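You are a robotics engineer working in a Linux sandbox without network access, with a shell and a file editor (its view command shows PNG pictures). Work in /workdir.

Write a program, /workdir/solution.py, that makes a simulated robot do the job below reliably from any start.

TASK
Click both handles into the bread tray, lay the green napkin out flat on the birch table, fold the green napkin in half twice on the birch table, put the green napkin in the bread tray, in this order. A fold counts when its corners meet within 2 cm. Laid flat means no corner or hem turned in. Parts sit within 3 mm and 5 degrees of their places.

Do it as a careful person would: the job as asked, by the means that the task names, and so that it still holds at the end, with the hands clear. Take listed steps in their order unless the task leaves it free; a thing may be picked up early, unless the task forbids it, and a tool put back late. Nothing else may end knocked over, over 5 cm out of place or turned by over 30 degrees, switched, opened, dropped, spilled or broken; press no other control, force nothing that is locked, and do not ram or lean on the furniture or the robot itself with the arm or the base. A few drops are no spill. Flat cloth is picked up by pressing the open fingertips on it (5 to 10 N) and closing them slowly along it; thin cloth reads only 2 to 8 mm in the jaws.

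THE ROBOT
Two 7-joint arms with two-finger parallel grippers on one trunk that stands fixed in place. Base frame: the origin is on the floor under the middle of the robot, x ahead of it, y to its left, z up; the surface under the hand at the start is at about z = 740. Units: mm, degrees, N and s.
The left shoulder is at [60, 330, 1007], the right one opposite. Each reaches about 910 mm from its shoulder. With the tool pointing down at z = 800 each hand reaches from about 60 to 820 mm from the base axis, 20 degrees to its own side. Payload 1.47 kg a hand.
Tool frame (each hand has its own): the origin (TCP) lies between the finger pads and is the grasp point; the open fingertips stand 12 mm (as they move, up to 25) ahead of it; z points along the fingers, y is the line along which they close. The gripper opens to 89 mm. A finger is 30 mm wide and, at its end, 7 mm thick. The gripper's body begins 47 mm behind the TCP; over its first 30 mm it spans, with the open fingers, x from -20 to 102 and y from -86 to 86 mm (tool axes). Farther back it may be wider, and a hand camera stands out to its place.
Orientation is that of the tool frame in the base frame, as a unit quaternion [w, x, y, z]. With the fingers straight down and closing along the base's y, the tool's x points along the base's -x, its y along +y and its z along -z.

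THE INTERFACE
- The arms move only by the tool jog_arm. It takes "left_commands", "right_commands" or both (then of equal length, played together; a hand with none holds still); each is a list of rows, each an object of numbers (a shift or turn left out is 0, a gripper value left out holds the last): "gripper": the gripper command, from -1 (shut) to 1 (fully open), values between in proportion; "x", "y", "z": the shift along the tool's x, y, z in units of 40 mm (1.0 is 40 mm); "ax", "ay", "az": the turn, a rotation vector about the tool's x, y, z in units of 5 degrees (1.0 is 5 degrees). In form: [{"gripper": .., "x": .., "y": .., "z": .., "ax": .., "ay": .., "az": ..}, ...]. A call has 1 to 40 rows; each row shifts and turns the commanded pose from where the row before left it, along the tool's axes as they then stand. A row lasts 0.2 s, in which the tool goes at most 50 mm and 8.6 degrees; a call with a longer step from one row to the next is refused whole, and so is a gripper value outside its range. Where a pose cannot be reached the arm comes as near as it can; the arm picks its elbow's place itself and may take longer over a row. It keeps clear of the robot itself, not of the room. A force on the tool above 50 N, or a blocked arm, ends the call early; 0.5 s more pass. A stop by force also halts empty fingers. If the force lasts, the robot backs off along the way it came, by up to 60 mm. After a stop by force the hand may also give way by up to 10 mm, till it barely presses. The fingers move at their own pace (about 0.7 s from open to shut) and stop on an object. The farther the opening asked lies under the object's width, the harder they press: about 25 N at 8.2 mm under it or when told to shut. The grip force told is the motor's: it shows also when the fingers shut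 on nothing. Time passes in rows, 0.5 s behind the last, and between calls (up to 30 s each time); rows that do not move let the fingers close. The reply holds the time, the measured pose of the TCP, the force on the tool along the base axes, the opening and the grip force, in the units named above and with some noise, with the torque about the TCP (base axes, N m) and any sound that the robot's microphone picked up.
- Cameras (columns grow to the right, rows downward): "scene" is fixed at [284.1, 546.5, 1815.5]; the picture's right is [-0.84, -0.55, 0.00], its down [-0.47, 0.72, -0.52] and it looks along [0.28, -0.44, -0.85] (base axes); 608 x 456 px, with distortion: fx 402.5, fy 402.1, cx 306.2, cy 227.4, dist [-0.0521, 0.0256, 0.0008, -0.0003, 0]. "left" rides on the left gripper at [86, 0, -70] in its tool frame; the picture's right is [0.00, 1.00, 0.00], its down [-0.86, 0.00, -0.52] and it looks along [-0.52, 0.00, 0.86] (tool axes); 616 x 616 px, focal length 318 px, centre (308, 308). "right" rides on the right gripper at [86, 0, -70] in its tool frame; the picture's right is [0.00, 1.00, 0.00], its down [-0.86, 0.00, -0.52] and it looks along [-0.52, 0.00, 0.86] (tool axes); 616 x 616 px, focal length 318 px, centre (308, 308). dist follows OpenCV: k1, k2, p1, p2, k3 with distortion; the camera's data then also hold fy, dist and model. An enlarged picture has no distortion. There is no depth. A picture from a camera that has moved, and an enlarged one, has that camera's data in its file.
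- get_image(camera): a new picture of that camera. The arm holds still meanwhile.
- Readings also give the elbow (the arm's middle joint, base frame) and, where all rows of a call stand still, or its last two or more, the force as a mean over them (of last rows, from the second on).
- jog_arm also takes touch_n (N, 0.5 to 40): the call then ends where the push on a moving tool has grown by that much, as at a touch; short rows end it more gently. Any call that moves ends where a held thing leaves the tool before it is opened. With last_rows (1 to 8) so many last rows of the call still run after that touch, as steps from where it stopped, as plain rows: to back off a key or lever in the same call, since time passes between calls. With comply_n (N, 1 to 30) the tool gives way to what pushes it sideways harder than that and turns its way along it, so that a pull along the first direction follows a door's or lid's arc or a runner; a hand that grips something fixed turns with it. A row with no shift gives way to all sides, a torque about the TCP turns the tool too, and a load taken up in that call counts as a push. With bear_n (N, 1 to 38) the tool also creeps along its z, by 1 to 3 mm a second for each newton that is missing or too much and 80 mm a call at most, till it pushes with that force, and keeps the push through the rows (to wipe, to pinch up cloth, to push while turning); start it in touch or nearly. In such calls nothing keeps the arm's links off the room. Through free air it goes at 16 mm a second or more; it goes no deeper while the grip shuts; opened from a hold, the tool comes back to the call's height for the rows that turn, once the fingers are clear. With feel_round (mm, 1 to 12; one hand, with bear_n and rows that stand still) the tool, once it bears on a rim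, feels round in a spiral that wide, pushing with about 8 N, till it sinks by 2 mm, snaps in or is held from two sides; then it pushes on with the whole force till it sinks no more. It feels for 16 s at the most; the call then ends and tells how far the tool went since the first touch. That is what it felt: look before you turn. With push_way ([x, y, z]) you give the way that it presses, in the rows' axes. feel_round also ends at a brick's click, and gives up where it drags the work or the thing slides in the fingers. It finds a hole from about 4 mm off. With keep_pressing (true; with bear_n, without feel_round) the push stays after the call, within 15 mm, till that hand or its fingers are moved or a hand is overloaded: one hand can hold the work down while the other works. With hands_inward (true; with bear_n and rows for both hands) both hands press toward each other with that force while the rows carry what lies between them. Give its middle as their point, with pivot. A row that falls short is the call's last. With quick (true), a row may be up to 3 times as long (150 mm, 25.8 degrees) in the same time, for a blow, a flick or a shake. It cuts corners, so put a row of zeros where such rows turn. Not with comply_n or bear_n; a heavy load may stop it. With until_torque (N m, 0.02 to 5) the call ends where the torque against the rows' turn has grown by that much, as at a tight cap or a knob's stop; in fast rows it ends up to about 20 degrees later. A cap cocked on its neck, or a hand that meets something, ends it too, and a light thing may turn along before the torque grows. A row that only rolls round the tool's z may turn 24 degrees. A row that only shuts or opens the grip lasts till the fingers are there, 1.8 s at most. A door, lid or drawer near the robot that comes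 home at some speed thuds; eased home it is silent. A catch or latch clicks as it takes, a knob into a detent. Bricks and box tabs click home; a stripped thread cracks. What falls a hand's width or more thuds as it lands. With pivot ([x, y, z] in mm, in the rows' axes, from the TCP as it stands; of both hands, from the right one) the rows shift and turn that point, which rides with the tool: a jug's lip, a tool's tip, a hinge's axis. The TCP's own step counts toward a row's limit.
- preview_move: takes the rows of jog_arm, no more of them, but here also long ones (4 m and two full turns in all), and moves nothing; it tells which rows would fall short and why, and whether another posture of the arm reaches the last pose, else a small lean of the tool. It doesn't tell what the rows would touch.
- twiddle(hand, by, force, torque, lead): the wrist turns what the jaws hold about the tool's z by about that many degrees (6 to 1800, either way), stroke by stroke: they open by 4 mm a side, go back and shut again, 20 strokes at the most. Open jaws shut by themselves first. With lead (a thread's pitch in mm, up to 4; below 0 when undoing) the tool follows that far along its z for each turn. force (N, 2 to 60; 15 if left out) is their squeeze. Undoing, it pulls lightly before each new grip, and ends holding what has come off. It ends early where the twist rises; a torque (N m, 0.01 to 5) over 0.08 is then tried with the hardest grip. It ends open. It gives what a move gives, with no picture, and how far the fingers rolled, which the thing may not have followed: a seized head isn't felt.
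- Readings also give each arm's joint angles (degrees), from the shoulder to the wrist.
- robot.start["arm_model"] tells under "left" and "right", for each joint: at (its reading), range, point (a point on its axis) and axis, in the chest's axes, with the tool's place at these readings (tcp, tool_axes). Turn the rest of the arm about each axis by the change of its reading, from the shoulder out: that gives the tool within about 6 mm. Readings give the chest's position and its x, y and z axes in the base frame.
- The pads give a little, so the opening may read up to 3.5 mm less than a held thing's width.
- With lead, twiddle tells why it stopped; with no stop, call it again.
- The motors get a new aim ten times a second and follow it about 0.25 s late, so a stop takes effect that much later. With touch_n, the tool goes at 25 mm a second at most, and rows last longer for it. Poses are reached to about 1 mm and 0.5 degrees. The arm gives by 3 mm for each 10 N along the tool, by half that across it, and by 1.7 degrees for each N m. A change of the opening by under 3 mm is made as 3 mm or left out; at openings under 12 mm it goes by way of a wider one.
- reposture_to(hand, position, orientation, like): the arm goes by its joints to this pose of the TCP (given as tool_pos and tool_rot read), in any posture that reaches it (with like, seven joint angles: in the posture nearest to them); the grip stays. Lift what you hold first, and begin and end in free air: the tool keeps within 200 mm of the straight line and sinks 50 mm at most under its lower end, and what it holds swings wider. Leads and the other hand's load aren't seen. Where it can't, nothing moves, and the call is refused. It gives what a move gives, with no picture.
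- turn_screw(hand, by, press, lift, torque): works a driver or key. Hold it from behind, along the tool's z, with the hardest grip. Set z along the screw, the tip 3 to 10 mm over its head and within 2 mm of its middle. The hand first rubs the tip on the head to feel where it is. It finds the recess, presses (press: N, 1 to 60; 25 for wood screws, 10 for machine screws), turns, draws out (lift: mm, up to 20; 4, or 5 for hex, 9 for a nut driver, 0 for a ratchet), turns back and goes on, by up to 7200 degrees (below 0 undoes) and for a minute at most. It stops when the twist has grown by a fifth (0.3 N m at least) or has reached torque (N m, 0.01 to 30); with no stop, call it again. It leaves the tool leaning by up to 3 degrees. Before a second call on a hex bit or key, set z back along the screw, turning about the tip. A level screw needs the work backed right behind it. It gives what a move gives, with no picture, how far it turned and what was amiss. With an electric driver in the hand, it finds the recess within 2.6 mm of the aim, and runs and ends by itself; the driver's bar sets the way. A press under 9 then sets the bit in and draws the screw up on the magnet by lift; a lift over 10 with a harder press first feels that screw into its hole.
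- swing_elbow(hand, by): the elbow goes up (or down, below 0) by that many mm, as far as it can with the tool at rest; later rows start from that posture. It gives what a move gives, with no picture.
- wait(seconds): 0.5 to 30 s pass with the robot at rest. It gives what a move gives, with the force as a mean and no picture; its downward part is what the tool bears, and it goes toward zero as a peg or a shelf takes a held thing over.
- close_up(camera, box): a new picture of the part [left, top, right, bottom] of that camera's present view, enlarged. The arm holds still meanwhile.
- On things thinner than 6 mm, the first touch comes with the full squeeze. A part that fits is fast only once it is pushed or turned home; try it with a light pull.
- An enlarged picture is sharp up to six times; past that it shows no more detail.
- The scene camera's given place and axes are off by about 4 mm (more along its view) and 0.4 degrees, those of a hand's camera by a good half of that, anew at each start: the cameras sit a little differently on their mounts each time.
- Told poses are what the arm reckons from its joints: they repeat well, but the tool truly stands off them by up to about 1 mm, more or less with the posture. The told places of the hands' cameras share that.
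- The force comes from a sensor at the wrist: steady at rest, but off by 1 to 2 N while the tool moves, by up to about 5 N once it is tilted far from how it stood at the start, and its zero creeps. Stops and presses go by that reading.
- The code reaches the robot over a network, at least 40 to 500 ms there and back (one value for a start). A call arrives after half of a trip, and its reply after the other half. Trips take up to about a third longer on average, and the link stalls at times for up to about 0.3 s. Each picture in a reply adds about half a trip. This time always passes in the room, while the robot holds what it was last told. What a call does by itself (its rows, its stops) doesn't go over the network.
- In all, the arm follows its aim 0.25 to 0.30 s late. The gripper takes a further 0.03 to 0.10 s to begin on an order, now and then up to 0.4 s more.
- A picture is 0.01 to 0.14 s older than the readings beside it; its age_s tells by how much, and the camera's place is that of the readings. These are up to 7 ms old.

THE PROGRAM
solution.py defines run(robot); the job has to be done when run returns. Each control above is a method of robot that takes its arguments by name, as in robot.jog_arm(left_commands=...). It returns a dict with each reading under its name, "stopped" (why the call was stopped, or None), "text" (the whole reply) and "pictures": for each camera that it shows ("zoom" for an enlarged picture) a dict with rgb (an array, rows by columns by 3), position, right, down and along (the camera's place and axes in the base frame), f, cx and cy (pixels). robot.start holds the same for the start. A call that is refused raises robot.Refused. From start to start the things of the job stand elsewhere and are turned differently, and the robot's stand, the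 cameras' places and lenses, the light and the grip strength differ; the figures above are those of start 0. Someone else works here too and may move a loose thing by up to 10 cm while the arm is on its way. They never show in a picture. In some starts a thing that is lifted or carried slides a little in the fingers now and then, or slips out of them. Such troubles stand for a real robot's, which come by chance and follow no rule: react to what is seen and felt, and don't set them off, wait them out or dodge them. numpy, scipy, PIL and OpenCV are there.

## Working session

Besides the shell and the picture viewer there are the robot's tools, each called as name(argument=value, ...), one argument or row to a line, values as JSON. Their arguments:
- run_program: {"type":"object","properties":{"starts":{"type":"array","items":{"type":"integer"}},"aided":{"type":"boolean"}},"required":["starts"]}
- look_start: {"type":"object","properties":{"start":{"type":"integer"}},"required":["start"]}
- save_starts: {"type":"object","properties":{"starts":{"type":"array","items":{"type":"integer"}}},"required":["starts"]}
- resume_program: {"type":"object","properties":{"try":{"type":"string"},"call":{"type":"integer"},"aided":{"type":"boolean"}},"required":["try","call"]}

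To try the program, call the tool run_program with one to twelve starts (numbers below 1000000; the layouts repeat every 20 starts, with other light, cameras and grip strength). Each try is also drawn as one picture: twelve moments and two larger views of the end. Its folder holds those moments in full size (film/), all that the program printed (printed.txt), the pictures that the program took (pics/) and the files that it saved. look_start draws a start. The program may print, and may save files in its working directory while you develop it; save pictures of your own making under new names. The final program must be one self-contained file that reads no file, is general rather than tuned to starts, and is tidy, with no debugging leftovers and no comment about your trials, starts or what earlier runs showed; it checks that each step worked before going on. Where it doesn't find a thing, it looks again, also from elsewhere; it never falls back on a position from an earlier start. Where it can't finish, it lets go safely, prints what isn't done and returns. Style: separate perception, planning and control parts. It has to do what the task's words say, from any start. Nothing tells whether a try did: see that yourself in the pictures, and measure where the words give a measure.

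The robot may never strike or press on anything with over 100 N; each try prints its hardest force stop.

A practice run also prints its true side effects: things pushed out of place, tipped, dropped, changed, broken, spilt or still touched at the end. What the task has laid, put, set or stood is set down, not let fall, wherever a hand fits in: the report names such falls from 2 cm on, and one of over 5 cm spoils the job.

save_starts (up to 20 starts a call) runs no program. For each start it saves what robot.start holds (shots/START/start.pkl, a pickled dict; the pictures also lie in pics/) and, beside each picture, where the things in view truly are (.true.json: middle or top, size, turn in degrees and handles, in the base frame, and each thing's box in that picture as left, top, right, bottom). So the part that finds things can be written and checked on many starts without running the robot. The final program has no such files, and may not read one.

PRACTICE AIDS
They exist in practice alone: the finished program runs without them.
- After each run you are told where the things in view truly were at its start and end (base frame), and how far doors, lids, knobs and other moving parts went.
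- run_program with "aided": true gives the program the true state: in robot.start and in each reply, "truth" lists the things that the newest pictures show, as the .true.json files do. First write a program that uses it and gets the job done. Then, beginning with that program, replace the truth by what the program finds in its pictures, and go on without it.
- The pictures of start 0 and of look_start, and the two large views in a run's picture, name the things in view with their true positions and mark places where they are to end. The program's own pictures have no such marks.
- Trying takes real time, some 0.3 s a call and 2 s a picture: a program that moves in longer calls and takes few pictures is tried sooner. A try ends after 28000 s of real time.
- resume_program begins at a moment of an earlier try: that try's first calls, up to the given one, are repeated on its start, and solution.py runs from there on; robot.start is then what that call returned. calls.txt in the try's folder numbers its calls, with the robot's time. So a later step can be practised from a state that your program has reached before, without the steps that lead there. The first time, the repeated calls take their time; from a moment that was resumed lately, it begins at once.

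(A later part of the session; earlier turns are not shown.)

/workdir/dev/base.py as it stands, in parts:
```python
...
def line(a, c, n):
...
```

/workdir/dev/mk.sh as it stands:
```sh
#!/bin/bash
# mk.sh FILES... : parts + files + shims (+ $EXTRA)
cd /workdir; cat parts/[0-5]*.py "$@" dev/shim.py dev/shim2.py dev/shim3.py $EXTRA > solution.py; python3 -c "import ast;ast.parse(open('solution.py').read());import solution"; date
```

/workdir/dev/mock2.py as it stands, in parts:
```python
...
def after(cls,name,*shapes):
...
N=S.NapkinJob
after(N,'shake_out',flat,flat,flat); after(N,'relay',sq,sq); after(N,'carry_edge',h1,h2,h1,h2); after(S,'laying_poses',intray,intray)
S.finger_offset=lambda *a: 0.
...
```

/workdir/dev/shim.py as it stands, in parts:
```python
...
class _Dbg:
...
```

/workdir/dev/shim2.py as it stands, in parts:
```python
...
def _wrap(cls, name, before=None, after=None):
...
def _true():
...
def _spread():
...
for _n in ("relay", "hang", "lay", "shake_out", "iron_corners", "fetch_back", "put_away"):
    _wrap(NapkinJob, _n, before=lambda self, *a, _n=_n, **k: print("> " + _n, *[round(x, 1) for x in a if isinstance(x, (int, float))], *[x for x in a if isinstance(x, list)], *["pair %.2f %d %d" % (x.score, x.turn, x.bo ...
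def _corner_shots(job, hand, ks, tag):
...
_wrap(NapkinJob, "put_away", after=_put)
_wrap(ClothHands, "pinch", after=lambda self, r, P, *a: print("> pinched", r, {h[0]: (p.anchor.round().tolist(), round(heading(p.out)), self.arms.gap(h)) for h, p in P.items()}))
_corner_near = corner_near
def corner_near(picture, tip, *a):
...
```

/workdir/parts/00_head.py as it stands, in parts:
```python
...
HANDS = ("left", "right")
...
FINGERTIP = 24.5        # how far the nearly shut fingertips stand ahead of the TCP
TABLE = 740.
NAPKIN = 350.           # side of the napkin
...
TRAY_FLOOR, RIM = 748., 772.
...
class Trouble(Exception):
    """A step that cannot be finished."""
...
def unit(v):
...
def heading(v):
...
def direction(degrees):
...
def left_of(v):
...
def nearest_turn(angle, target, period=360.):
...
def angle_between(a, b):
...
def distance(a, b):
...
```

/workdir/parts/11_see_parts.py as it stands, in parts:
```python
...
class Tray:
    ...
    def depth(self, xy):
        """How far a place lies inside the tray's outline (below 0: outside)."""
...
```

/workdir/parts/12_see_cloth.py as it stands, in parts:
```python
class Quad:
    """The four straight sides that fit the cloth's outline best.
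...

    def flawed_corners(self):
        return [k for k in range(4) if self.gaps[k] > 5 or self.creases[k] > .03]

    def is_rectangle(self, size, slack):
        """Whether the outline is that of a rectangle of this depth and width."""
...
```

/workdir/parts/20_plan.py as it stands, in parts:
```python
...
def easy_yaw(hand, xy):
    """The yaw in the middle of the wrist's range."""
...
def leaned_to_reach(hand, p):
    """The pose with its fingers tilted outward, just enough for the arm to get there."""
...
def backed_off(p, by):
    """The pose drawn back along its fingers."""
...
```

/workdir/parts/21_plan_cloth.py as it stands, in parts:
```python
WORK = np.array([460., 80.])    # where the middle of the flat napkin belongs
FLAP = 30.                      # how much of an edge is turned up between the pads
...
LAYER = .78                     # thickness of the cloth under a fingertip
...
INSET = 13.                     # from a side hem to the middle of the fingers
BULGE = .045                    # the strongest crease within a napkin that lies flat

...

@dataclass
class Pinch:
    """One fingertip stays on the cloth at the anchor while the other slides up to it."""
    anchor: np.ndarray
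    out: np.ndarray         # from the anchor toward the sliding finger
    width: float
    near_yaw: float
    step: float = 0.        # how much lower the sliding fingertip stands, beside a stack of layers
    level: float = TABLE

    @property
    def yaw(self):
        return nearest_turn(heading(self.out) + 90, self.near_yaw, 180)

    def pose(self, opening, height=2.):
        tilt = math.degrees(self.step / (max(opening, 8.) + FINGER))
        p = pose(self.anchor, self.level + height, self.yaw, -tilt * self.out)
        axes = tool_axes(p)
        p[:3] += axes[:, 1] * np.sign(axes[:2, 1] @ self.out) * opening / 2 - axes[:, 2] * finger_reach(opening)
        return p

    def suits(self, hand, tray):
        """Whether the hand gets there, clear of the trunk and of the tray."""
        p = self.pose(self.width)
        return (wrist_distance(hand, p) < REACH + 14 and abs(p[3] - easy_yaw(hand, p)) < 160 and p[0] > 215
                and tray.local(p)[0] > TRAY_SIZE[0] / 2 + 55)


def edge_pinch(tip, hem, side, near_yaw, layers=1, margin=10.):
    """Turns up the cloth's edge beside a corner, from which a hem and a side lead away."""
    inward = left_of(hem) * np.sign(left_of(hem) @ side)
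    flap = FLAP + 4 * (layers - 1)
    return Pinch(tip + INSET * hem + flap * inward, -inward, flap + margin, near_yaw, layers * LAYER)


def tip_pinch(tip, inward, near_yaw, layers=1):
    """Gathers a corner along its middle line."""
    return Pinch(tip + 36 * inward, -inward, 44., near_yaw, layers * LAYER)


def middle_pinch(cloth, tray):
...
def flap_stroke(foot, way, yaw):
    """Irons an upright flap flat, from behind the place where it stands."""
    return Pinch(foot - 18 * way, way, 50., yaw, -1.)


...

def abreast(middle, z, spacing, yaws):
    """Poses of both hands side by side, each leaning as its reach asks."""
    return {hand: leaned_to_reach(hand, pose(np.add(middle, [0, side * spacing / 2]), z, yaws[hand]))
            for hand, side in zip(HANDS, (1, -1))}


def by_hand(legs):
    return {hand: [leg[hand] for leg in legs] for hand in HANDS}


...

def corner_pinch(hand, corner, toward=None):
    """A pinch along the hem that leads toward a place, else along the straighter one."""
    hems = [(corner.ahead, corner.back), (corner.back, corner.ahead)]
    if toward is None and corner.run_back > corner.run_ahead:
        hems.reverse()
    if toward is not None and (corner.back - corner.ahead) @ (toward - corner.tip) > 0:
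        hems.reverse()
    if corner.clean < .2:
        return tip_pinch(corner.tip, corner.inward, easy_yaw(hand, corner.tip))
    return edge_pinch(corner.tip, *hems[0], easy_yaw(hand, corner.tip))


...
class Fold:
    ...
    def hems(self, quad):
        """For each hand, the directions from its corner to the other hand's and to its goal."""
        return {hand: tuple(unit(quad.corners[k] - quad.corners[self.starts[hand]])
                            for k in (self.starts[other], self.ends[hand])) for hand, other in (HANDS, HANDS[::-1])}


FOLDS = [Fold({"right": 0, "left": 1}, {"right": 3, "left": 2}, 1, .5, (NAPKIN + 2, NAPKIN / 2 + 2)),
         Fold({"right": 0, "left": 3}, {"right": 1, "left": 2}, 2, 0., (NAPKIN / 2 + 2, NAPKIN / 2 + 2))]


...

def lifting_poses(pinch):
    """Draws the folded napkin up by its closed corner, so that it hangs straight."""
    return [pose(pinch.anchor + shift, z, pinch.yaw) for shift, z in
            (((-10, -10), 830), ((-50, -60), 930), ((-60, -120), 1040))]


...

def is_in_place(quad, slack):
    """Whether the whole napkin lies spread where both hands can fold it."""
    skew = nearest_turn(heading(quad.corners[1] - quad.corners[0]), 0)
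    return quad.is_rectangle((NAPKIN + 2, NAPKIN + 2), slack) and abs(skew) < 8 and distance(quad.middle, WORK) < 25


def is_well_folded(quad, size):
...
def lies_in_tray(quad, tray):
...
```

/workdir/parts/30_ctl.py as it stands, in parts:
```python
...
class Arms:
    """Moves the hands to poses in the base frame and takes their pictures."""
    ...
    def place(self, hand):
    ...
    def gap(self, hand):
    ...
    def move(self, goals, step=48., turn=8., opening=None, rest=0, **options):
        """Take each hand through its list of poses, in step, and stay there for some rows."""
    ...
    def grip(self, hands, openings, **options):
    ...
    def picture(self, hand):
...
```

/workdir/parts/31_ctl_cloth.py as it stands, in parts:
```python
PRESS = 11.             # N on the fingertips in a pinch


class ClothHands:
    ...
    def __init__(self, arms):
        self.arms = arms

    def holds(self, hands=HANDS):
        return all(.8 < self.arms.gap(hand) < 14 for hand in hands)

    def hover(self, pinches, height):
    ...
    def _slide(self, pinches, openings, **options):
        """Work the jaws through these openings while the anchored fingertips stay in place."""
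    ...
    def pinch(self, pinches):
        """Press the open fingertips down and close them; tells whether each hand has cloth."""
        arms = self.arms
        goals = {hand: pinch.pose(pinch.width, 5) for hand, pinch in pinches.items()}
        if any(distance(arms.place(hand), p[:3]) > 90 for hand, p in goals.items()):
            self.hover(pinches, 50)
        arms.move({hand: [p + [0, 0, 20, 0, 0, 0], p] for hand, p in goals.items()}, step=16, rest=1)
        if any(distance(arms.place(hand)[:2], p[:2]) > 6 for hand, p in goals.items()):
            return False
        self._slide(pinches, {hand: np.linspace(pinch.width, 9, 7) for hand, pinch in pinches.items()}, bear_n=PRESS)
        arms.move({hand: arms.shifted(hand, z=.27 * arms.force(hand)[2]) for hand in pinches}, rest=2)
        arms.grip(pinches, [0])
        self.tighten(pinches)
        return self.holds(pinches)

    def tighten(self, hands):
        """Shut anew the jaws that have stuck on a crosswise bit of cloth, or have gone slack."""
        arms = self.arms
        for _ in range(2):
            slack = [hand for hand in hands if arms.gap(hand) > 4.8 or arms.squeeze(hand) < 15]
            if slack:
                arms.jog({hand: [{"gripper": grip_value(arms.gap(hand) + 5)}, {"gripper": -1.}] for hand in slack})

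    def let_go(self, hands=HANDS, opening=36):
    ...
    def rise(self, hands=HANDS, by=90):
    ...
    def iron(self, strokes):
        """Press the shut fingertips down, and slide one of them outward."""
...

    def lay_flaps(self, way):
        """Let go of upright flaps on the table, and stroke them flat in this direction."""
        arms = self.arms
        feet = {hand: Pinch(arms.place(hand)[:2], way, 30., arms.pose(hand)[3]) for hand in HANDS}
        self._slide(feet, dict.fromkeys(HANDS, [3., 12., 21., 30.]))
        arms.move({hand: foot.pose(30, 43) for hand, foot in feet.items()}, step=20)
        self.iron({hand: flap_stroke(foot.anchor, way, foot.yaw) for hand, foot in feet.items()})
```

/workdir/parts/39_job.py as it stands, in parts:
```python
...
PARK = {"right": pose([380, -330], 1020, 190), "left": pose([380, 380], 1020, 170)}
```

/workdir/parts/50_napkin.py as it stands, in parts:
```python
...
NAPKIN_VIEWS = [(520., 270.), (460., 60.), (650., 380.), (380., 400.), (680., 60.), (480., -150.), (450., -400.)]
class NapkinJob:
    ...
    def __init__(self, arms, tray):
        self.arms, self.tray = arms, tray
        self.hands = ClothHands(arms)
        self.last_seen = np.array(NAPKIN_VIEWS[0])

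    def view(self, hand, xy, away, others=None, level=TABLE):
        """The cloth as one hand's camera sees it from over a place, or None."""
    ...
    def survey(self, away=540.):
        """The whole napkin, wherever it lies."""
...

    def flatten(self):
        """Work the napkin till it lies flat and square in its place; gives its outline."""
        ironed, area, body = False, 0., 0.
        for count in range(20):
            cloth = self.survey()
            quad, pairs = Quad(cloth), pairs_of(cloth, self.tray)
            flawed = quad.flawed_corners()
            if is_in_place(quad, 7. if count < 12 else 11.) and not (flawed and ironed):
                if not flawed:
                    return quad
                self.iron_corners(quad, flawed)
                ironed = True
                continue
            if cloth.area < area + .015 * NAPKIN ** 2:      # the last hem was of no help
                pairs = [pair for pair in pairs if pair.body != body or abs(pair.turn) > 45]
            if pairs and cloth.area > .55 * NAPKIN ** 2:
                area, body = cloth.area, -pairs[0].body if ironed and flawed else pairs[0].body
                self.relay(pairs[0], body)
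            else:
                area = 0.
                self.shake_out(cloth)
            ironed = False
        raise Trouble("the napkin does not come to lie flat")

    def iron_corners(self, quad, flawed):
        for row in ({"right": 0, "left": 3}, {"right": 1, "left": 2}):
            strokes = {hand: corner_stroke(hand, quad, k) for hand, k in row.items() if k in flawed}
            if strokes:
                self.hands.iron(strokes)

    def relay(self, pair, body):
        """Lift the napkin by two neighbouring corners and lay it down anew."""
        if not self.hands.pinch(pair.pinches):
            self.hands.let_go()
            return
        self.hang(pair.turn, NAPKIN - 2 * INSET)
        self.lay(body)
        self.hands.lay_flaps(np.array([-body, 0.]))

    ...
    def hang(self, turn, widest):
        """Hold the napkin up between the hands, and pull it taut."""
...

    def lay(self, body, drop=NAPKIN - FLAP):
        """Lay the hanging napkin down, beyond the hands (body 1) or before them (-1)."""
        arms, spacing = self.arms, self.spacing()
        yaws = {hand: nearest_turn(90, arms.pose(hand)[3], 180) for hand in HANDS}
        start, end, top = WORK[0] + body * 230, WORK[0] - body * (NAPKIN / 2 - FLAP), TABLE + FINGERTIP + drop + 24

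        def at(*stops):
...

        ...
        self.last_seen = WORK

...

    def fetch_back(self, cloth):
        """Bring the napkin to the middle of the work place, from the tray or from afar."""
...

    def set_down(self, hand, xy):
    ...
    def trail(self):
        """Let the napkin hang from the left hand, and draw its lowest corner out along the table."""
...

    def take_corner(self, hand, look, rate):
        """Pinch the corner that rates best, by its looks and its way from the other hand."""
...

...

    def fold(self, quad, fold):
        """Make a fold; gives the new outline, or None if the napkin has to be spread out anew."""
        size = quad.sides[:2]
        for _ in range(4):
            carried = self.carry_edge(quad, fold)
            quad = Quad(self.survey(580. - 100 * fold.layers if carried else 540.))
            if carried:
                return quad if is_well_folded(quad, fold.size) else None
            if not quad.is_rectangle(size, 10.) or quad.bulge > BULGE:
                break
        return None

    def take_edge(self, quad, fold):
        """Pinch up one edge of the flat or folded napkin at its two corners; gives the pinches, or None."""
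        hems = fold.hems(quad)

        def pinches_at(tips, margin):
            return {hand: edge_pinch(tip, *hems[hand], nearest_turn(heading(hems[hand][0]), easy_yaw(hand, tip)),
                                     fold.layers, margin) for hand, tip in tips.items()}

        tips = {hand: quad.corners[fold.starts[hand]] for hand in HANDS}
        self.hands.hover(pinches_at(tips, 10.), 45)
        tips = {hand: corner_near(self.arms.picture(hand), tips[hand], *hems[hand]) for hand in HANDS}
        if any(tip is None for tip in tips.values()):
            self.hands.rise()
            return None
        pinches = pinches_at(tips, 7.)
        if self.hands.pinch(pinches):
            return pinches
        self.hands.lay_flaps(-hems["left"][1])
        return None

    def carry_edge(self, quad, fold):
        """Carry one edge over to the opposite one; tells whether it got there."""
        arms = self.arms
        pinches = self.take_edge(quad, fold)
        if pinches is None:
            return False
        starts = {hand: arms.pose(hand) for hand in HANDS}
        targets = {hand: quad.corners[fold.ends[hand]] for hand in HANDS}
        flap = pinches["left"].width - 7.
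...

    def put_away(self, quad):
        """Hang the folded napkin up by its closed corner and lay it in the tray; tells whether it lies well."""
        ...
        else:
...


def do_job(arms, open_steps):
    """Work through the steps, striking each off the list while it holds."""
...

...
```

```bash
cd /workdir && mkdir -p dev/old && cp -r parts dev/old/parts_0930 && python3 - <<'EOF'
import re
p='parts/21_plan_cloth.py'; s=open(p).read()
def rep(a,b):
    global s
    assert s.count(a)==1,(a,s.count(a)); s=s.replace(a,b)
def cut(a,b,new):
    global s
    i=s.index(a); j=s.index(b,i); s=s[:i]+new+s[j:]
rep("BULGE = .045 ","ROLL = 34.                      # how far the hands lean apart to carry the folded napkin\nBULGE = .045 ")
rep("flap = FLAP + 4 * (layers - 1)","flap = FLAP + layers - 1")
rep("Pinch(foot - 18 * way, way, 50., yaw, -1.)","Pinch(foot - 38 * way, way, 70., yaw, -1.)")
cut("def abreast(","def by_hand(",'''def abreast(middle, z, spacing, yaws, lean=0.):
    """Poses of both hands side by side, leaning forward as given and further as their reach asks."""
    return {hand: leaned_to_reach(hand, pose(np.add(middle, [0, side * spacing / 2]), z, yaws[hand], (lean, 0.)))
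            for hand, side in zip(HANDS, (1, -1))}


def stops_inward(drop):
    """The hands' stops (x, z, lean) that lay a cloth of this length down beyond them."""
    top = TABLE + FINGERTIP + drop + 24
    return [(WORK[0] + 230, top, 0), (WORK[0] + 195, top - 45, 0), (WORK[0] - 75, 800, 0), (WORK[0] - 145, 771, 0)]


def stops_outward():
    """The stops that lay the napkin down before the hands; the table's near edge combs out its lower hem."""
    level, end = TABLE + FINGERTIP + NAPKIN - FLAP, WORK[0] + NAPKIN / 2 - FLAP
    return [(178, level + 24, -20), (178, level - 60, -20), (370, level - 60, 0), (end - 70, 800, 0), (end, 771, 0)]


''')
cut("@dataclass\nclass Pair:","def corner_pinch(",'''@dataclass
class Pair:
    """Two corners at the ends of one hem, one for each hand."""
    pinches: dict
    turn: float             # brings the hem abreast of the robot
    hem: str                # "near", "far" or "side"
    score: float


def pair_on(first, second):
    """The pair on the hem that runs anticlockwise between two corners."""
    along = second.tip - first.tip
    beyond = 1. if along @ direction(65) < 0 else -1.
    ends = [(first.tip, first.ahead, first.back), (second.tip, second.back, second.ahead)]
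    ends = dict(zip(HANDS, ends if beyond > 0 else ends[::-1]))
    turn = nearest_turn(90 - heading(-beyond * along), 0)
    pinches = {hand: edge_pinch(*ends[hand], yaw - turn) for hand, yaw in zip(HANDS, (90, 270))}
    hem = "side" if abs(turn) > 45 else "near" if beyond > 0 else "far"
    bare = min(first.clean, second.clean) + .3 * max(first.clean, second.clean)
    short = np.clip(NAPKIN - 4 - np.linalg.norm(along), 0, 30)
    return Pair(pinches, turn, hem, bare - short / 45 - abs(turn) / 900 + .25 * (hem == "near"))


def best_pair(cloth, tray, idle):
    """The neighbouring corners that look most like bare ones, or None.

    The more layings in a row have been of no help (idle), the fewer hems come into question."""
    pairs = []
    for first in cloth.corners:
        for second in cloth.corners:
            along, run = second.tip - first.tip, (second.index - first.index) % len(cloth.outline)
            if (250 < np.linalg.norm(along) < NAPKIN + 15 and run < NAPKIN + 35
                    and max(angle_between(first.ahead, along), angle_between(second.back, -along)) < 35):
                pairs.append(pair_on(first, second))
    pairs = [pair for pair in pairs if pair.hem in ("far", "near", "side")[idle % 3:]
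             and all(pinch.suits(hand, tray) for hand, pinch in pair.pinches.items())]
    return max(pairs, key=lambda pair: pair.score, default=None)


def outer_corners(cloth):
    """The corners of a heap, the barest and farthest out first."""
    return sorted(cloth.corners, key=lambda corner: -corner.clean - distance(corner.tip, cloth.middle) / 500)


def trailing_corners(cloth, held):
    """The corners that trail to the right of the place where the cloth is held, the farthest first."""
    corners = [corner for corner in cloth.corners if corner.tip[1] < held[1] - 160]
    return sorted(corners, key=lambda corner: -corner.clean - distance(corner.tip, held) / 60)


def neighbouring_corners(cloth, held):
    """The corners that may be one hem away from the place where the cloth is held."""
    corners = [corner for corner in cloth.corners if 240 < distance(corner.tip, held) < NAPKIN + 10]
    return sorted(corners, key=lambda corner: -corner.clean - corner.tip[0] / 150)


''')
rep('''@dataclass
class Fold:''','''def reachable_pinch(hand, corners, tray, toward=None):
    """A pinch at the first of these corners that the hand gets to, or None."""
    pinches = (corner_pinch(hand, corner, toward) for corner in corners)
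    return next((pinch for pinch in pinches if pinch.suits(hand, tray)), None)


@dataclass
class Fold:''')
rep('''                            for k in (self.starts[other], self.ends[hand])) for hand, other in (HANDS, HANDS[::-1])}
''','''                            for k in (self.starts[other], self.ends[hand])) for hand, other in (HANDS, HANDS[::-1])}

    def pinch(self, quad, hand, tip, margin):
        hem, side = self.hems(quad)[hand]
        return edge_pinch(tip, hem, side, nearest_turn(heading(hem), easy_yaw(hand, tip)), self.layers, margin)
''')
cut("def lifting_poses(","def is_in_place(",'''def leaning_apart(hand, xy, z, yaw, along):
    """The pose with its fingertips at a place, and its wrist away from the other hand on this line."""
    lean = -ROLL * along if hand == "left" else ROLL * along
    lean = leaned_to_reach(hand, backed_off(pose(xy, z, yaw, lean), FINGERTIP))[4:]
    return backed_off(pose(xy, z, yaw, lean), FINGERTIP)


def curtain(middle, along, spacing, stops):
    """Both hands' poses with the folded napkin hanging between them, at stops (beyond the middle, z)."""
    return {hand: [leaning_apart(hand, middle + side * spacing / 2 * along - beyond * left_of(along), z,
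                                 nearest_turn(heading(along), yaw, 180), along) for beyond, z in stops]
            for hand, side, yaw in zip(HANDS, (1, -1), (90, 270))}


LIFTING = [(5, 790), (40, 860), (60, 985)]
OVER_TRAY = [(140, 985)]
INTO_TRAY = [(140, 888), (70, 878), (0, 842), (-45, 802), (-72, 776)]      # the far rim combs the layers straight


''')
open(p,'w').write(s)

p='parts/31_ctl_cloth.py'; s=open(p).read()
rep('''        self.arms = arms

''','''        self.arms = arms
        self.jammed = []        # the hands whose last pinch did not shut at once

''')
rep('''        arms.grip(pinches, [0])
''','''        arms.grip(pinches, [0])
        self.jammed = [hand for hand in pinches if arms.gap(hand) > JAMMED]
''')
rep("arms.gap(hand) > 4.8","arms.gap(hand) > JAMMED")
rep("PRESS = 11.             # N on the fingertips in a pinch\n","PRESS = 11.             # N on the fingertips in a pinch\nJAMMED = 4.8            # a wider gap than this means that a bit of cloth stands crosswise\n")
cut("    def lay_flaps(","\n\n\n" if False else "        self.iron({hand: flap_stroke",'''    def lay_flaps(self, way, hands=HANDS):
        """Let go of upright flaps on the table, and stroke them flat in this direction."""
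        arms = self.arms
        feet = {hand: Pinch(arms.place(hand)[:2], way, 30., arms.pose(hand)[3]) for hand in hands}
        self._slide(feet, dict.fromkeys(hands, [3., 12., 21., 30.]))
        arms.move({hand: foot.pose(30, 43) for hand, foot in feet.items()}, step=20)
''')
open(p,'w').write(s)

p='parts/50_napkin.py'; s=open(p).read()
rep('''        self.last_seen = np.array(NAPKIN_VIEWS[0])
''','''        self.last_seen = np.array(NAPKIN_VIEWS[0])
        self.single = 0.        # the left hand's gap on a single layer
''')
cut("    def flatten(self):","    def iron_corners(",'''    def flatten(self):
        """Work the napkin till it lies flat and square in its place; gives its outline."""
        ironed, area, idle = False, 0., 0
        for count in range(24):
            cloth = self.survey()
            quad = Quad(cloth)
            if is_in_place(quad, 8. if count < 8 else 11.):
                if not quad.flawed_corners():
                    return quad
                if quad.creased_corners() and not ironed:
                    self.iron_corners(quad, quad.creased_corners())
                    ironed = True
                    continue
            idle = 0 if cloth.area > area + .01 * NAPKIN ** 2 else idle + 1
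            pair = best_pair(cloth, self.tray, idle) if cloth.area > .55 * NAPKIN ** 2 else None
            if pair:
                self.relay(pair)
            else:
                self.shake_out(cloth)
            ironed, area = False, cloth.area if pair else 0.
        raise Trouble("the napkin does not come to lie flat")

''')
rep("def iron_corners(self, quad, flawed):","def iron_corners(self, quad, corners):")
rep("if k in flawed}","if k in corners}")
rep("def relay(self, pair, body):","def relay(self, pair):")
rep('''        self.lay(body)
        self.hands.lay_flaps(np.array([-body, 0.]))''','''        self.lay(stops_outward())
        self.hands.lay_flaps(direction(0))''')
cut("    def lay(self, body","    def fetch_back(",'''    def lay(self, stops):
        """Lay the hanging napkin down, once it has stopped swinging at the first stop."""
        arms, spacing = self.arms, self.spacing()
        yaws = {hand: nearest_turn(90, arms.pose(hand)[3], 180) for hand in HANDS}
        legs = [abreast([x, WORK[1]], z, spacing, yaws, lean) for x, z, lean in stops]
        arms.move(legs[0], step=30, rest=3)
        arms.move(by_hand(legs[1:]), step=30)
        self.last_seen = WORK

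    def shake_out(self, cloth):
        """Get two neighbouring corners of the crumpled napkin into the hands, and spread it by them."""
        hands = self.hands
        pinch = reachable_pinch("left", outer_corners(cloth), self.tray)
        if pinch is None or self.tray.depth(cloth.middle) > -40:
            self.fetch_back(cloth)
        elif not hands.pinch({"left": pinch}):
            hands.let_go(["left"])
        elif not self.trail() or not self.take_corner("right", trailing_corners, [430, 110], 480):
            self.set_down("left", np.array([430., 330.]))
        else:
            self.hang(0., 480.)
            self.lay(stops_inward(min(NAPKIN, NAPKIN ** 2 / (self.spacing() + 40)) - 10))
            hands.let_go(["left"])
            if self.take_corner("left", neighbouring_corners, WORK + [20, 40], 520):
                self.hang(0., NAPKIN)
                self.lay(stops_outward())
            hands.let_go()

''')
cut("    def take_corner(","    def fold(",'''    def take_corner(self, hand, choose, xy, away):
        """Look at the napkin that the other hand holds, and pinch a chosen corner; tells whether it got one."""
        other = HANDS[hand == "left"]
        held = self.arms.place(other)[:2]
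        for _ in range(3):
            cloth = self.hands.holds([other]) and self.view(hand, xy, away)
            pinch = cloth and reachable_pinch(hand, choose(cloth, held), self.tray, held)
            if not pinch:
                break
            if self.hands.pinch({hand: pinch}):
                return True
            self.hands.let_go([hand])
        self.arms.move({hand: PARK[hand]})
        return False

''')
cut("    def fold(","    def carry_edge(",'''    def fold(self, quad, fold):
        """Make a fold; gives the new outline, or None if the napkin has to be spread out anew."""
        size, middle = quad.sides[:2], quad.middle
        for _ in range(4):
            carried = self.carry_edge(quad, fold)
            quad = Quad(self.survey(580. - 100 * fold.layers if carried else 540.))
            if carried:
                return quad if is_well_folded(quad, fold.size) else None
            if not quad.is_rectangle(size, 10.) or quad.bulge > BULGE or distance(quad.middle, middle) > 60:
                break
        return None

    def has_layers(self, hand, layers):
        """Whether the hand holds its corner; at the open one the gap has to show that it has both layers."""
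        if hand == "left" and layers == 2:
            return hand not in self.hands.jammed and self.single + .9 < self.arms.gap(hand) < JAMMED
        return self.hands.holds([hand])

    def take_edge(self, quad, fold):
        """Pinch up one edge of the flat or folded napkin at its two corners; gives the pinches, or None."""
        hands, hems = self.hands, fold.hems(quad)
        tips = {hand: quad.corners[fold.starts[hand]] for hand in HANDS}
        pinches, free = {}, HANDS
        for tries_left in (3, 2, 1, 0):
            hands.hover({hand: fold.pinch(quad, hand, tips[hand], 10.) for hand in free}, 45)
            tips.update({hand: corner_near(self.arms.picture(hand), tips[hand], *hems[hand]) for hand in free})
            if any(tip is None for tip in tips.values()):
                hands.rise(free)
                break
            pinches.update({hand: fold.pinch(quad, hand, tips[hand], 7.) for hand in free})
            hands.pinch({hand: pinches[hand] for hand in free})
            free = [hand for hand in free if not self.has_layers(hand, fold.layers if tries_left else 1)]
            if not free:
                self.single = self.arms.gap("left") if fold.layers == 1 else self.single
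                return pinches
            hands.lay_flaps(-hems["left"][1], free)
        if len(free) == 1:
            hands.lay_flaps(-hems["left"][1], [hand for hand in HANDS if hand not in free])
        return None

''')
cut("    def put_away(","def do_job(",'''    def take_end(self, hand, quad, k, yaw):
        """Pinch up all four layers at one end of the last fold; gives the place, or None."""
        inward = unit(sum(quad.hems(k)))
        for tries_left in (2, 1, 0):
            self.hands.hover({hand: tip_pinch(quad.corners[k], inward, yaw)}, 50)
            tip = corner_near(self.arms.picture(hand), quad.corners[k], *quad.hems(k))
            if tip is None:
                break
            pinch = tip_pinch(tip, inward, yaw, 4)
            if self.hands.pinch({hand: pinch}) and (self.arms.gap(hand) > 3 * LAYER or not tries_left):
                return pinch.anchor
            self.hands.let_go([hand])
        return None

    def lift(self, quad):
        """Hang the folded napkin up by both ends of its last fold; gives the hands' spacing, or None."""
        arms, along = self.arms, unit(quad.corners[3] - quad.corners[0])
        left = self.take_end("left", quad, 3, 45.)
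        if left is None:
            return None
        arms.move({"left": leaning_apart("left", left, TABLE + 16, arms.pose("left")[3], along)}, step=15, turn=6)
        right = self.take_end("right", quad, 0, 315.)
        if right is None:
            self.release(["left"])
            return None
        spacing = distance(left, right) - 4
        arms.move(curtain((left + right) / 2, along, spacing, LIFTING), step=20, turn=6, rest=2)
        if self.hands.holds():
            return spacing
        arms.move(curtain((left + right) / 2, along, spacing, [*LIFTING[1::-1], (0, 766)]), step=20)
        self.release(HANDS)
        return None

    def release(self, hands):
        """Open the leaning hands and draw them back along their fingers."""
        self.arms.grip(hands, [10, 26])
        self.arms.move({hand: [backed_off(self.arms.pose(hand), 40),
                               backed_off(self.arms.pose(hand), 60) + [0, 0, 120, 0, 0, 0]] for hand in hands}, step=25)

    def put_away(self, quad):
        """Carry the folded napkin into the tray; tells whether it lies well there."""
        arms, tray = self.arms, self.tray
        for _ in range(3):
            spacing = self.lift(quad)
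            if spacing:
                break
            quad = Quad(self.survey(380.))
            if not is_well_folded(quad, FOLDS[1].size):
                return False
        else:
            return False
        arms.move(curtain(tray.middle, tray.along, spacing, OVER_TRAY), step=30, rest=3)
        arms.move(curtain(tray.middle, tray.along, spacing, INTO_TRAY), step=16, rest=1)
        self.release(HANDS)
        self.last_seen = tray.middle
        cloth = self.view("right", tray.middle, 380., {"left": PARK["left"]}, TRAY_FLOOR + 2)
        return cloth is not None and lies_in_tray(Quad(cloth), tray)


''')
open(p,'w').write(s)

p='parts/12_see_cloth.py'; s=open(p).read()
rep('''    def flawed_corners(self):
        return [k for k in range(4) if self.gaps[k] > 5 or self.creases[k] > .03]
''','''    def creased_corners(self):
        """The corners on which something lies turned over."""
        return [k for k in range(4) if self.creases[k] > .03 or (self.creases[k] > .021 and self.gaps[k] > 5)]

    def flawed_corners(self):
        return [k for k in range(4) if self.gaps[k] > 5 or self.creases[k] > .03]
''')
open(p,'w').write(s)

p='dev/shim2.py'; s=open(p).read()
rep('"pair %.2f %d %d" % (x.score, x.turn, x.body)','"pair %.2f %d %s" % (x.score, x.turn, x.hem)')
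rep('*[x for x in a if isinstance(x, list)]','*[x for x in a if isinstance(x, list) and _n != "lay"]')
rep('self.arms.gap(h)) for h, p in P.items()}))','self.arms.gap(h)) for h, p in P.items()}, "jam", self.jammed))')
s+='''
_curtain = curtain
def curtain(middle, along, spacing, stops):
    if stops is INTO_TRAY:
        for h in HANDS:
            pickle.dump((_Dbg.arms.picture(h).data, middle, along), open("over_%s.pkl" % h, "wb"))
    print("> curtain", stops[0], _spread(), _true())
    return _curtain(middle, along, spacing, stops)
'''
open(p,'w').write(s)
p='dev/mock2.py'; s=open(p).read()
rep("after(S,'laying_poses',intray,intray)","after(N,'release',intray,intray)")
open(p,'w').write(s)
EOF
grep -n "shim" dev/mk.sh; EXTRA= bash dev/mk.sh && python3 dev/mock2.py 2>&1 | tail -5; grep -E "^!|Trace|Error" tmp/mock/log.txt | sort | uniq -c | head -20
```

```text
2:# mk.sh FILES... : parts + files + shims (+ $EXTRA)
3:cd /workdir; cat parts/[0-5]*.py "$@" dev/shim.py dev/shim2.py dev/shim3.py $EXTRA > solution.py; python3 -c "import ast;ast.parse(open('solution.py').read());import solution"; date
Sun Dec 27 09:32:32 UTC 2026
real 6 s; ! flat t=121 ! fold 1 True t=156  ! fold 2 True t=245 None ! put False t=330 None ! flat t=392 ! fold 1 True t=427  ! fold 2 True t=517 None ! put True t=602 None
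      1 ! flat t=121
      1 ! flat t=392
      1 ! fold 1 True t=156 
      1 ! fold 1 True t=427 
      1 ! fold 2 True t=245 None
      1 ! fold 2 True t=517 None
      1 ! put False t=330 None
      1 ! put True t=602 None
```

```bash
cd /workdir && cat > dev/e29.py <<'EOF'


def run(robot):
    arms = Arms(robot)
    for yaws in ({"left": 90, "right": 270}, {"left": 270, "right": 90}, {"left": 90, "right": 90}, {"left": 270, "right": 270}):
        arms.move(abreast(WORK, 1145, 324, yaws), opening=3)
        out = []
        for x, z, lean in stops_outward()[:3]:
            g = abreast([x, WORK[1]], z, 324, yaws, lean); t = arms.reading["time"]
            st = arms.move(g, step=30, rest=1)
            out.append((round(arms.reading["time"] - t, 1), st, *[round(distance(arms.place(h), g[h][:3])) for h in HANDS]))
        print("!", list(yaws.values()), out)
EOF
bash dev/mk.sh dev/e29.py
```

```text
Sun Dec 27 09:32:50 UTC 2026
```

run_program(
  starts=[0],
)

```text
start 0: the program ran to its end; ended at 51 s after 16 calls; force stops 0; side effects: none; picture: runs/049_start0/film.png
truly, at the start (base frame, mm): bread tray middle [411.0, -391.0, 756.0], turned -92.0 degrees; brass handle middle [626.0, -457.0, 779.0], turned 175.0 degrees; brass handle middle [636.0, -337.0, 779.0], turned 175.0 degrees; green napkin middle [487.0, 274.0, 763.0], its own corners [[402.0, 223.0, 741.0], [449.0, 339.0, 741.0], [429.0, 309.0, 795.0], [592.0, 179.0, 741.0]], 22% lying open; bread tray top [411.0, -391.0, 748.0], turned -92.0 degrees; handle block middle [631.0, -397.0, 753.0], turned -95.0 degrees
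truly, at the end (base frame, mm): bread tray middle [411.0, -391.0, 756.0], turned -92.0 degrees; brass handle middle [626.0, -457.0, 779.0], turned 175.0 degrees; brass handle middle [636.0, -337.0, 779.0], turned 175.0 degrees; green napkin middle [487.0, 274.0, 763.0], its own corners [[402.0, 223.0, 741.0], [449.0, 339.0, 741.0], [429.0, 309.0, 795.0], [592.0, 179.0, 741.0]], 22% lying open; birch table top [646.0, -330.0, 740.0], turned -90.0 degrees
real 74 s; ! [90, 270] [(2.9, None, 1, 0), (1.6, None, 1, 1), (2.3, None, 0, 1)] ! [270, 90] [(3.0, None, 1, 0), (1.5, None, 1, 1), (2.5, None, 1, 1)] ! [90, 90] [(2.9, None, 2, 1), (1.6, None, 1, 0), (2.3, None, 1, 1)] ! [270, 270] [(2.9, None, 1, 2), (1.6, None, 1, 1), (2.3, None, 1, 1)]
```

```bash
cd /workdir && cat > dev/x1.py <<'EOF'
ATTEMPTS = 1
def _limit(job, *a, **k):
    if job.arms.reading["time"] > 480: raise Trouble("dev time limit")
_wrap(NapkinJob, "relay", before=_limit); _wrap(NapkinJob, "shake_out", before=_limit)
EOF
EXTRA=dev/x1.py bash dev/mk.sh
```

```text
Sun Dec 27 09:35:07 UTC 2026
```

run_program(
  starts=[1,2,3,4,5,7,8,9,11,12,14,19],
  aided=true,
)

```text
start 1: the program ran to its end; ended at 724 s after 353 calls; force stops 0; side effects: none; picture: runs/050_start1/film.png
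truly, at the start (base frame, mm): bread tray middle [364.0, -325.0, 756.0], turned -89.0 degrees; brass handle middle [565.0, -394.0, 779.0], turned 179.0 degrees; brass handle middle [568.0, -274.0, 779.0], turned 179.0 degrees; green napkin middle [505.0, 382.0, 761.0], its own corners [[407.0, 346.0, 741.0], [475.0, 445.0, 744.0], [465.0, 454.0, 743.0], [597.0, 286.0, 741.0]], 24% lying open; birch table top [596.0, -280.0, 740.0], turned -90.0 degrees; bread tray top [364.0, -325.0, 748.0], turned -89.0 degrees; handle block middle [566.0, -334.0, 753.0], turned -91.0 degrees
truly, at the end (base frame, mm): bread tray middle [364.0, -325.0, 756.0], turned -88.0 degrees; brass handle middle [368.0, -454.0, 785.0], turned -89.0 degrees; brass handle middle [361.0, -197.0, 785.0], turned -88.0 degrees; green napkin middle [345.0, -320.0, 751.0], its own corners [[418.0, -227.0, 753.0], [431.0, -233.0, 754.0], [420.0, -233.0, 760.0], [406.0, -234.0, 768.0]], 26% lying open; birch table top [596.0, -280.0, 740.0], turned -90.0 degrees; bread tray top [364.0, -325.0, 748.0], turned -88.0 degrees; handle block middle [566.0, -334.0, 753.0], turned -92.0 degrees
real 3124 s; ! flat t=521 ! fold 1 True t=572  ! fold 2 True t=667 21 ! put True t=721 29

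start 2: the program ran to its end; ended at 458 s after 203 calls; force stops 0; side effects: none; picture: runs/050_start2/film.png
truly, at the start (base frame, mm): bread tray middle [408.0, -388.0, 756.0], turned -95.0 degrees; brass handle middle [631.0, -459.0, 779.0], turned -175.0 degrees; brass handle middle [620.0, -339.0, 779.0], turned -175.0 degrees; green napkin middle [501.0, 321.0, 761.0], its own corners [[408.0, 286.0, 741.0], [465.0, 387.0, 741.0], [472.0, 339.0, 752.0], [552.0, 218.0, 741.0]], 21% lying open; birch table top [646.0, -330.0, 740.0], turned -90.0 degrees; bread tray top [408.0, -388.0, 748.0], turned -95.0 degrees
truly, at the end (base frame, mm): bread tray middle [409.0, -388.0, 756.0], turned -95.0 degrees; brass handle middle [398.0, -516.0, 785.0], turned -95.0 degrees; brass handle middle [419.0, -260.0, 785.0], turned -94.0 degrees; green napkin middle [386.0, -385.0, 751.0], its own corners [[462.0, -297.0, 752.0], [484.0, -309.0, 749.0], [479.0, -307.0, 749.0], [480.0, -313.0, 749.0]], 26% lying open; birch table top [646.0, -330.0, 740.0], turned -90.0 degrees; bread tray top [409.0, -388.0, 748.0], turned -95.0 degrees; handle block middle [625.0, -399.0, 753.0], turned -85.0 degrees
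real 1928 s; ! flat t=246 ! fold 1 True t=300  ! fold 2 True t=388 23 ! put True t=454 25

start 3: the program ran to its end; ended at 510 s after 253 calls; force stops 0; side effects: none; picture: runs/050_start3/film.png
truly, at the start (base frame, mm): bread tray middle [419.0, -475.0, 756.0], turned -86.0 degrees; brass handle middle [643.0, -544.0, 779.0], turned -173.0 degrees; brass handle middle [630.0, -425.0, 779.0], turned -173.0 degrees; green napkin middle [584.0, 226.0, 761.0], its own corners [[503.0, 154.0, 741.0], [540.0, 271.0, 742.0], [533.0, 302.0, 764.0], [720.0, 163.0, 741.0]], 23% lying open; birch table top [646.0, -430.0, 740.0], turned -90.0 degrees; bread tray top [419.0, -475.0, 748.0], turned -86.0 degrees
truly, at the end (base frame, mm): bread tray middle [419.0, -475.0, 756.0], turned -86.0 degrees; brass handle middle [428.0, -603.0, 785.0], turned -86.0 degrees; brass handle middle [411.0, -347.0, 785.0], turned -86.0 degrees; green napkin middle [401.0, -472.0, 751.0], its own corners [[470.0, -371.0, 754.0], [482.0, -380.0, 749.0], [487.0, -390.0, 749.0], [474.0, -387.0, 749.0]], 27% lying open; birch table top [646.0, -430.0, 740.0], turned -90.0 degrees; bread tray top [419.0, -475.0, 748.0], turned -86.0 degrees; handle block middle [636.0, -485.0, 753.0], turned -84.0 degrees
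real 2394 s; ! flat t=271 ! fold 1 True t=319  ! fold 2 True t=448 10 ! put True t=507 26

start 4: the program ran to its end; ended at 506 s after 234 calls; force stops 0; side effects: none; picture: runs/050_start4/film.png
truly, at the start (base frame, mm): bread tray middle [387.0, -450.0, 756.0], turned -91.0 degrees; brass handle middle [566.0, -495.0, 779.0], turned -180.0 degrees; brass handle middle [566.0, -375.0, 779.0], turned -180.0 degrees; green napkin middle [505.0, 253.0, 759.0], its own corners [[422.0, 191.0, 741.0], [448.0, 275.0, 740.0], [449.0, 277.0, 776.0], [655.0, 212.0, 741.0]], 26% lying open; birch table top [596.0, -380.0, 740.0], turned -90.0 degrees; bread tray top [387.0, -450.0, 748.0], turned -91.0 degrees; handle block middle [566.0, -435.0, 753.0], turned -90.0 degrees
truly, at the end (base frame, mm): bread tray middle [388.0, -450.0, 756.0], turned -91.0 degrees; brass handle middle [386.0, -578.0, 785.0], turned -91.0 degrees; brass handle middle [389.0, -321.0, 785.0], turned -90.0 degrees; green napkin middle [358.0, -443.0, 751.0], its own corners [[442.0, -360.0, 749.0], [443.0, -354.0, 762.0], [437.0, -356.0, 758.0], [432.0, -359.0, 749.0]], 25% lying open; birch table top [596.0, -380.0, 740.0], turned -90.0 degrees; bread tray top [388.0, -450.0, 748.0], turned -91.0 degrees; handle block middle [566.0, -435.0, 753.0], turned -90.0 degrees
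real 2006 s; ! flat t=248 ! fold 1 True t=298  ! fold 2 True t=424 15 ! put True t=501 18

start 5: the program ran to its end; ended at 568 s after 291 calls; force stops 0; side effects: none; picture: runs/050_start5/film.png
truly, at the start (base frame, mm): bread tray middle [371.0, -448.0, 756.0], turned -88.0 degrees; brass handle middle [566.0, -495.0, 779.0], turned -180.0 degrees; brass handle middle [566.0, -375.0, 779.0], turned -180.0 degrees; green napkin middle [489.0, 204.0, 760.0], its own corners [[395.0, 158.0, 741.0], [465.0, 267.0, 741.0], [457.0, 260.0, 755.0], [620.0, 93.0, 741.0]], 26% lying open; birch table top [596.0, -380.0, 740.0], turned -90.0 degrees; bread tray top [371.0, -448.0, 748.0], turned -88.0 degrees
truly, at the end (base frame, mm): bread tray middle [372.0, -448.0, 756.0], turned -88.0 degrees; brass handle middle [377.0, -576.0, 785.0], turned -88.0 degrees; brass handle middle [366.0, -319.0, 785.0], turned -88.0 degrees; green napkin middle [363.0, -443.0, 751.0], its own corners [[444.0, -355.0, 749.0], [441.0, -356.0, 751.0], [427.0, -339.0, 759.0], [437.0, -354.0, 749.0]], 27% lying open; birch table top [596.0, -380.0, 740.0], turned -90.0 degrees; bread tray top [372.0, -448.0, 748.0], turned -88.0 degrees; handle block middle [567.0, -435.0, 753.0], turned -89.0 degrees
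real 2778 s; ! flat t=336 ! fold 1 True t=382  ! fold 2 True t=512 8 ! put False t=565 25

start 7: the program ran to its end; ended at 527 s after 249 calls; force stops 0; side effects: none; picture: runs/050_start7/film.png
truly, at the start (base frame, mm): bread tray middle [359.0, -350.0, 756.0], turned -84.0 degrees; brass handle middle [586.0, -410.0, 779.0], turned -167.0 degrees; brass handle middle [559.0, -293.0, 779.0], turned -167.0 degrees; green napkin middle [513.0, 373.0, 761.0], its own corners [[432.0, 320.0, 741.0], [472.0, 429.0, 742.0], [465.0, 409.0, 775.0], [659.0, 320.0, 744.0]], 22% lying open; birch table top [596.0, -280.0, 740.0], turned -90.0 degrees; bread tray top [359.0, -350.0, 748.0], turned -84.0 degrees; handle block middle [573.0, -351.0, 753.0], turned -77.0 degrees
truly, at the end (base frame, mm): bread tray middle [360.0, -350.0, 756.0], turned -84.0 degrees; brass handle middle [345.0, -222.0, 785.0], turned -84.0 degrees; brass handle middle [374.0, -478.0, 785.0], turned -83.0 degrees; green napkin middle [453.0, 61.0, 741.0], its own corners [[289.0, -130.0, 741.0], [270.0, 224.0, 750.0], [619.0, 250.0, 743.0], [624.0, -95.0, 741.0]], 100% lying open; birch table top [596.0, -280.0, 740.0], turned -90.0 degrees; bread tray top [360.0, -350.0, 748.0], turned -84.0 degrees; handle block middle [573.0, -351.0, 753.0], turned -77.0 degrees
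real 1813 s;

start 8: the program ran to its end; ended at 533 s after 217 calls; force stops 0; side effects: none; picture: runs/050_start8/film.png
truly, at the start (base frame, mm): bread tray middle [389.0, -426.0, 756.0], turned -91.0 degrees; brass handle middle [587.0, -496.0, 779.0], turned -176.0 degrees; brass handle middle [579.0, -376.0, 779.0], turned -176.0 degrees; green napkin middle [499.0, 232.0, 759.0], its own corners [[411.0, 167.0, 741.0], [447.0, 289.0, 741.0], [435.0, 319.0, 771.0], [658.0, 167.0, 741.0]], 30% lying open; birch table top [596.0, -380.0, 740.0], turned -90.0 degrees; bread tray top [389.0, -426.0, 748.0], turned -91.0 degrees; handle block middle [583.0, -436.0, 753.0], turned -86.0 degrees
truly, at the end (base frame, mm): bread tray middle [389.0, -426.0, 756.0], turned -91.0 degrees; brass handle middle [387.0, -555.0, 785.0], turned -91.0 degrees; brass handle middle [392.0, -298.0, 785.0], turned -92.0 degrees; green napkin middle [455.0, 86.0, 741.0], its own corners [[628.0, -87.0, 741.0], [603.0, 236.0, 743.0], [279.0, 263.0, 750.0], [279.0, -90.0, 743.0]], 97% lying open; birch table top [596.0, -380.0, 740.0], turned -90.0 degrees; bread tray top [389.0, -426.0, 748.0], turned -91.0 degrees; handle block middle [582.0, -436.0, 753.0], turned -87.0 degrees
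real 1747 s;

start 9: the program ran to its end; ended at 527 s after 249 calls; force stops 1, the hardest at 50 N; side effects: none; picture: runs/050_start9/film.png
truly, at the start (base frame, mm): bread tray middle [356.0, -317.0, 756.0], turned -96.0 degrees; brass handle middle [582.0, -409.0, 779.0], turned -175.0 degrees; brass handle middle [571.0, -289.0, 779.0], turned -175.0 degrees; green napkin middle [470.0, 330.0, 760.0], its own corners [[381.0, 290.0, 741.0], [422.0, 406.0, 741.0], [448.0, 357.0, 774.0], [529.0, 254.0, 741.0]], 23% lying open; birch table top [596.0, -280.0, 740.0], turned -90.0 degrees; bread tray top [356.0, -317.0, 748.0], turned -96.0 degrees; handle block middle [576.0, -349.0, 753.0], turned -85.0 degrees
truly, at the end (base frame, mm): bread tray middle [357.0, -317.0, 756.0], turned -96.0 degrees; brass handle middle [343.0, -444.0, 785.0], turned -96.0 degrees; brass handle middle [371.0, -189.0, 785.0], turned -96.0 degrees; green napkin middle [331.0, -314.0, 754.0], its own corners [[416.0, -232.0, 750.0], [421.0, -256.0, 750.0], [433.0, -240.0, 749.0], [424.0, -239.0, 750.0]], 25% lying open; birch table top [596.0, -280.0, 740.0], turned -90.0 degrees; bread tray top [357.0, -317.0, 748.0], turned -96.0 degrees; handle block middle [576.0, -349.0, 753.0], turned -85.0 degrees
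real 2481 s; ! flat t=261 ! fold 1 True t=311  ! fold 2 True t=455 21 ! put True t=523 25

start 11: the program ran to its end; ended at 521 s after 262 calls; force stops 0; side effects: none; picture: runs/050_start11/film.png
truly, at the start (base frame, mm): bread tray middle [415.0, -474.0, 756.0], turned -84.0 degrees; brass handle middle [611.0, -550.0, 779.0], turned -177.0 degrees; brass handle middle [606.0, -431.0, 779.0], turned -177.0 degrees; green napkin middle [498.0, 195.0, 760.0], its own corners [[391.0, 143.0, 741.0], [434.0, 225.0, 741.0], [470.0, 243.0, 762.0], [642.0, 115.0, 741.0]], 29% lying open; birch table top [646.0, -430.0, 740.0], turned -90.0 degrees; bread tray top [415.0, -474.0, 748.0], turned -84.0 degrees
truly, at the end (base frame, mm): bread tray middle [415.0, -474.0, 756.0], turned -84.0 degrees; brass handle middle [429.0, -602.0, 785.0], turned -84.0 degrees; brass handle middle [401.0, -347.0, 785.0], turned -84.0 degrees; green napkin middle [534.0, 165.0, 743.0], its own corners [[614.0, 258.0, 741.0], [618.0, 257.0, 741.0], [619.0, 260.0, 743.0], [530.0, 208.0, 753.0]], 26% lying open; birch table top [646.0, -430.0, 740.0], turned -90.0 degrees; bread tray top [415.0, -474.0, 748.0], turned -84.0 degrees; handle block middle [609.0, -490.0, 753.0], turned -88.0 degrees
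real 2033 s; ! flat t=342 ! fold 1 True t=391  ! fold 2 False t=518 104

start 12: the program ran to its end; ended at 529 s after 270 calls; force stops 0; side effects: none; picture: runs/050_start12/film.png
truly, at the start (base frame, mm): bread tray middle [379.0, -484.0, 756.0], turned -84.0 degrees; brass handle middle [583.0, -563.0, 779.0], turned -179.0 degrees; brass handle middle [581.0, -443.0, 779.0], turned -179.0 degrees; green napkin middle [462.0, 168.0, 761.0], its own corners [[370.0, 119.0, 741.0], [414.0, 233.0, 741.0], [447.0, 192.0, 771.0], [514.0, 76.0, 741.0]], 21% lying open; birch table top [596.0, -430.0, 740.0], turned -90.0 degrees; bread tray top [379.0, -484.0, 748.0], turned -84.0 degrees; handle block middle [582.0, -503.0, 753.0], turned -89.0 degrees
truly, at the end (base frame, mm): bread tray middle [379.0, -484.0, 756.0], turned -84.0 degrees; brass handle middle [392.0, -612.0, 785.0], turned -84.0 degrees; brass handle middle [367.0, -356.0, 785.0], turned -84.0 degrees; green napkin middle [565.0, 174.0, 745.0], its own corners [[653.0, 246.0, 756.0], [646.0, 261.0, 751.0], [645.0, 260.0, 751.0], [658.0, 235.0, 755.0]], 25% lying open; birch table top [596.0, -430.0, 740.0], turned -90.0 degrees; bread tray top [379.0, -484.0, 748.0], turned -84.0 degrees; handle block middle [582.0, -503.0, 753.0], turned -89.0 degrees
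real 2087 s; ! flat t=412 ! fold 1 True t=463  ! fold 2 False t=526 29

start 14: the program ran to its end; ended at 520 s after 222 calls; force stops 0; side effects: none; picture: runs/050_start14/film.png
truly, at the start (base frame, mm): bread tray middle [388.0, -451.0, 756.0], turned -92.0 degrees; brass handle middle [576.0, -509.0, 779.0], turned 172.0 degrees; brass handle middle [592.0, -390.0, 779.0], turned 172.0 degrees; green napkin middle [507.0, 203.0, 761.0], its own corners [[405.0, 138.0, 741.0], [476.0, 267.0, 742.0], [487.0, 270.0, 783.0], [585.0, 99.0, 741.0]], 27% lying open; birch table top [596.0, -380.0, 740.0], turned -90.0 degrees; bread tray top [388.0, -451.0, 748.0], turned -92.0 degrees; handle block middle [584.0, -450.0, 753.0], turned -98.0 degrees
truly, at the end (base frame, mm): bread tray middle [389.0, -451.0, 756.0], turned -92.0 degrees; brass handle middle [384.0, -580.0, 785.0], turned -92.0 degrees; brass handle middle [394.0, -323.0, 785.0], turned -92.0 degrees; green napkin middle [437.0, 79.0, 741.0], its own corners [[602.0, -110.0, 745.0], [604.0, 242.0, 741.0], [275.0, 266.0, 741.0], [254.0, -87.0, 754.0]], 99% lying open; birch table top [596.0, -380.0, 740.0], turned -90.0 degrees; bread tray top [389.0, -451.0, 748.0], turned -92.0 degrees; handle block middle [584.0, -450.0, 753.0], turned -98.0 degrees
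real 1386 s;

start 19: the program ran to its end; ended at 588 s after 303 calls; force stops 0; side effects: none; picture: runs/050_start19/film.png
truly, at the start (base frame, mm): bread tray middle [417.0, -389.0, 756.0], turned -97.0 degrees; brass handle middle [621.0, -461.0, 779.0], turned 175.0 degrees; brass handle middle [631.0, -342.0, 779.0], turned 175.0 degrees; green napkin middle [526.0, 321.0, 759.0], its own corners [[419.0, 288.0, 741.0], [490.0, 393.0, 741.0], [490.0, 378.0, 756.0], [661.0, 205.0, 741.0]], 26% lying open; bread tray top [417.0, -389.0, 748.0], turned -97.0 degrees
truly, at the end (base frame, mm): bread tray middle [418.0, -389.0, 756.0], turned -97.0 degrees; brass handle middle [433.0, -261.0, 785.0], turned -97.0 degrees; brass handle middle [402.0, -516.0, 785.0], turned 83.0 degrees; green napkin middle [537.0, 174.0, 743.0], its own corners [[615.0, 256.0, 742.0], [638.0, 250.0, 746.0], [618.0, 250.0, 754.0], [619.0, 252.0, 741.0]], 28% lying open; birch table top [646.0, -330.0, 740.0], turned -90.0 degrees; bread tray top [418.0, -389.0, 748.0], turned -97.0 degrees; handle block middle [626.0, -401.0, 753.0], turned -95.0 degrees
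real 2720 s; ! flat t=333 ! fold 1 True t=379  ! fold 2 False t=586 24
```

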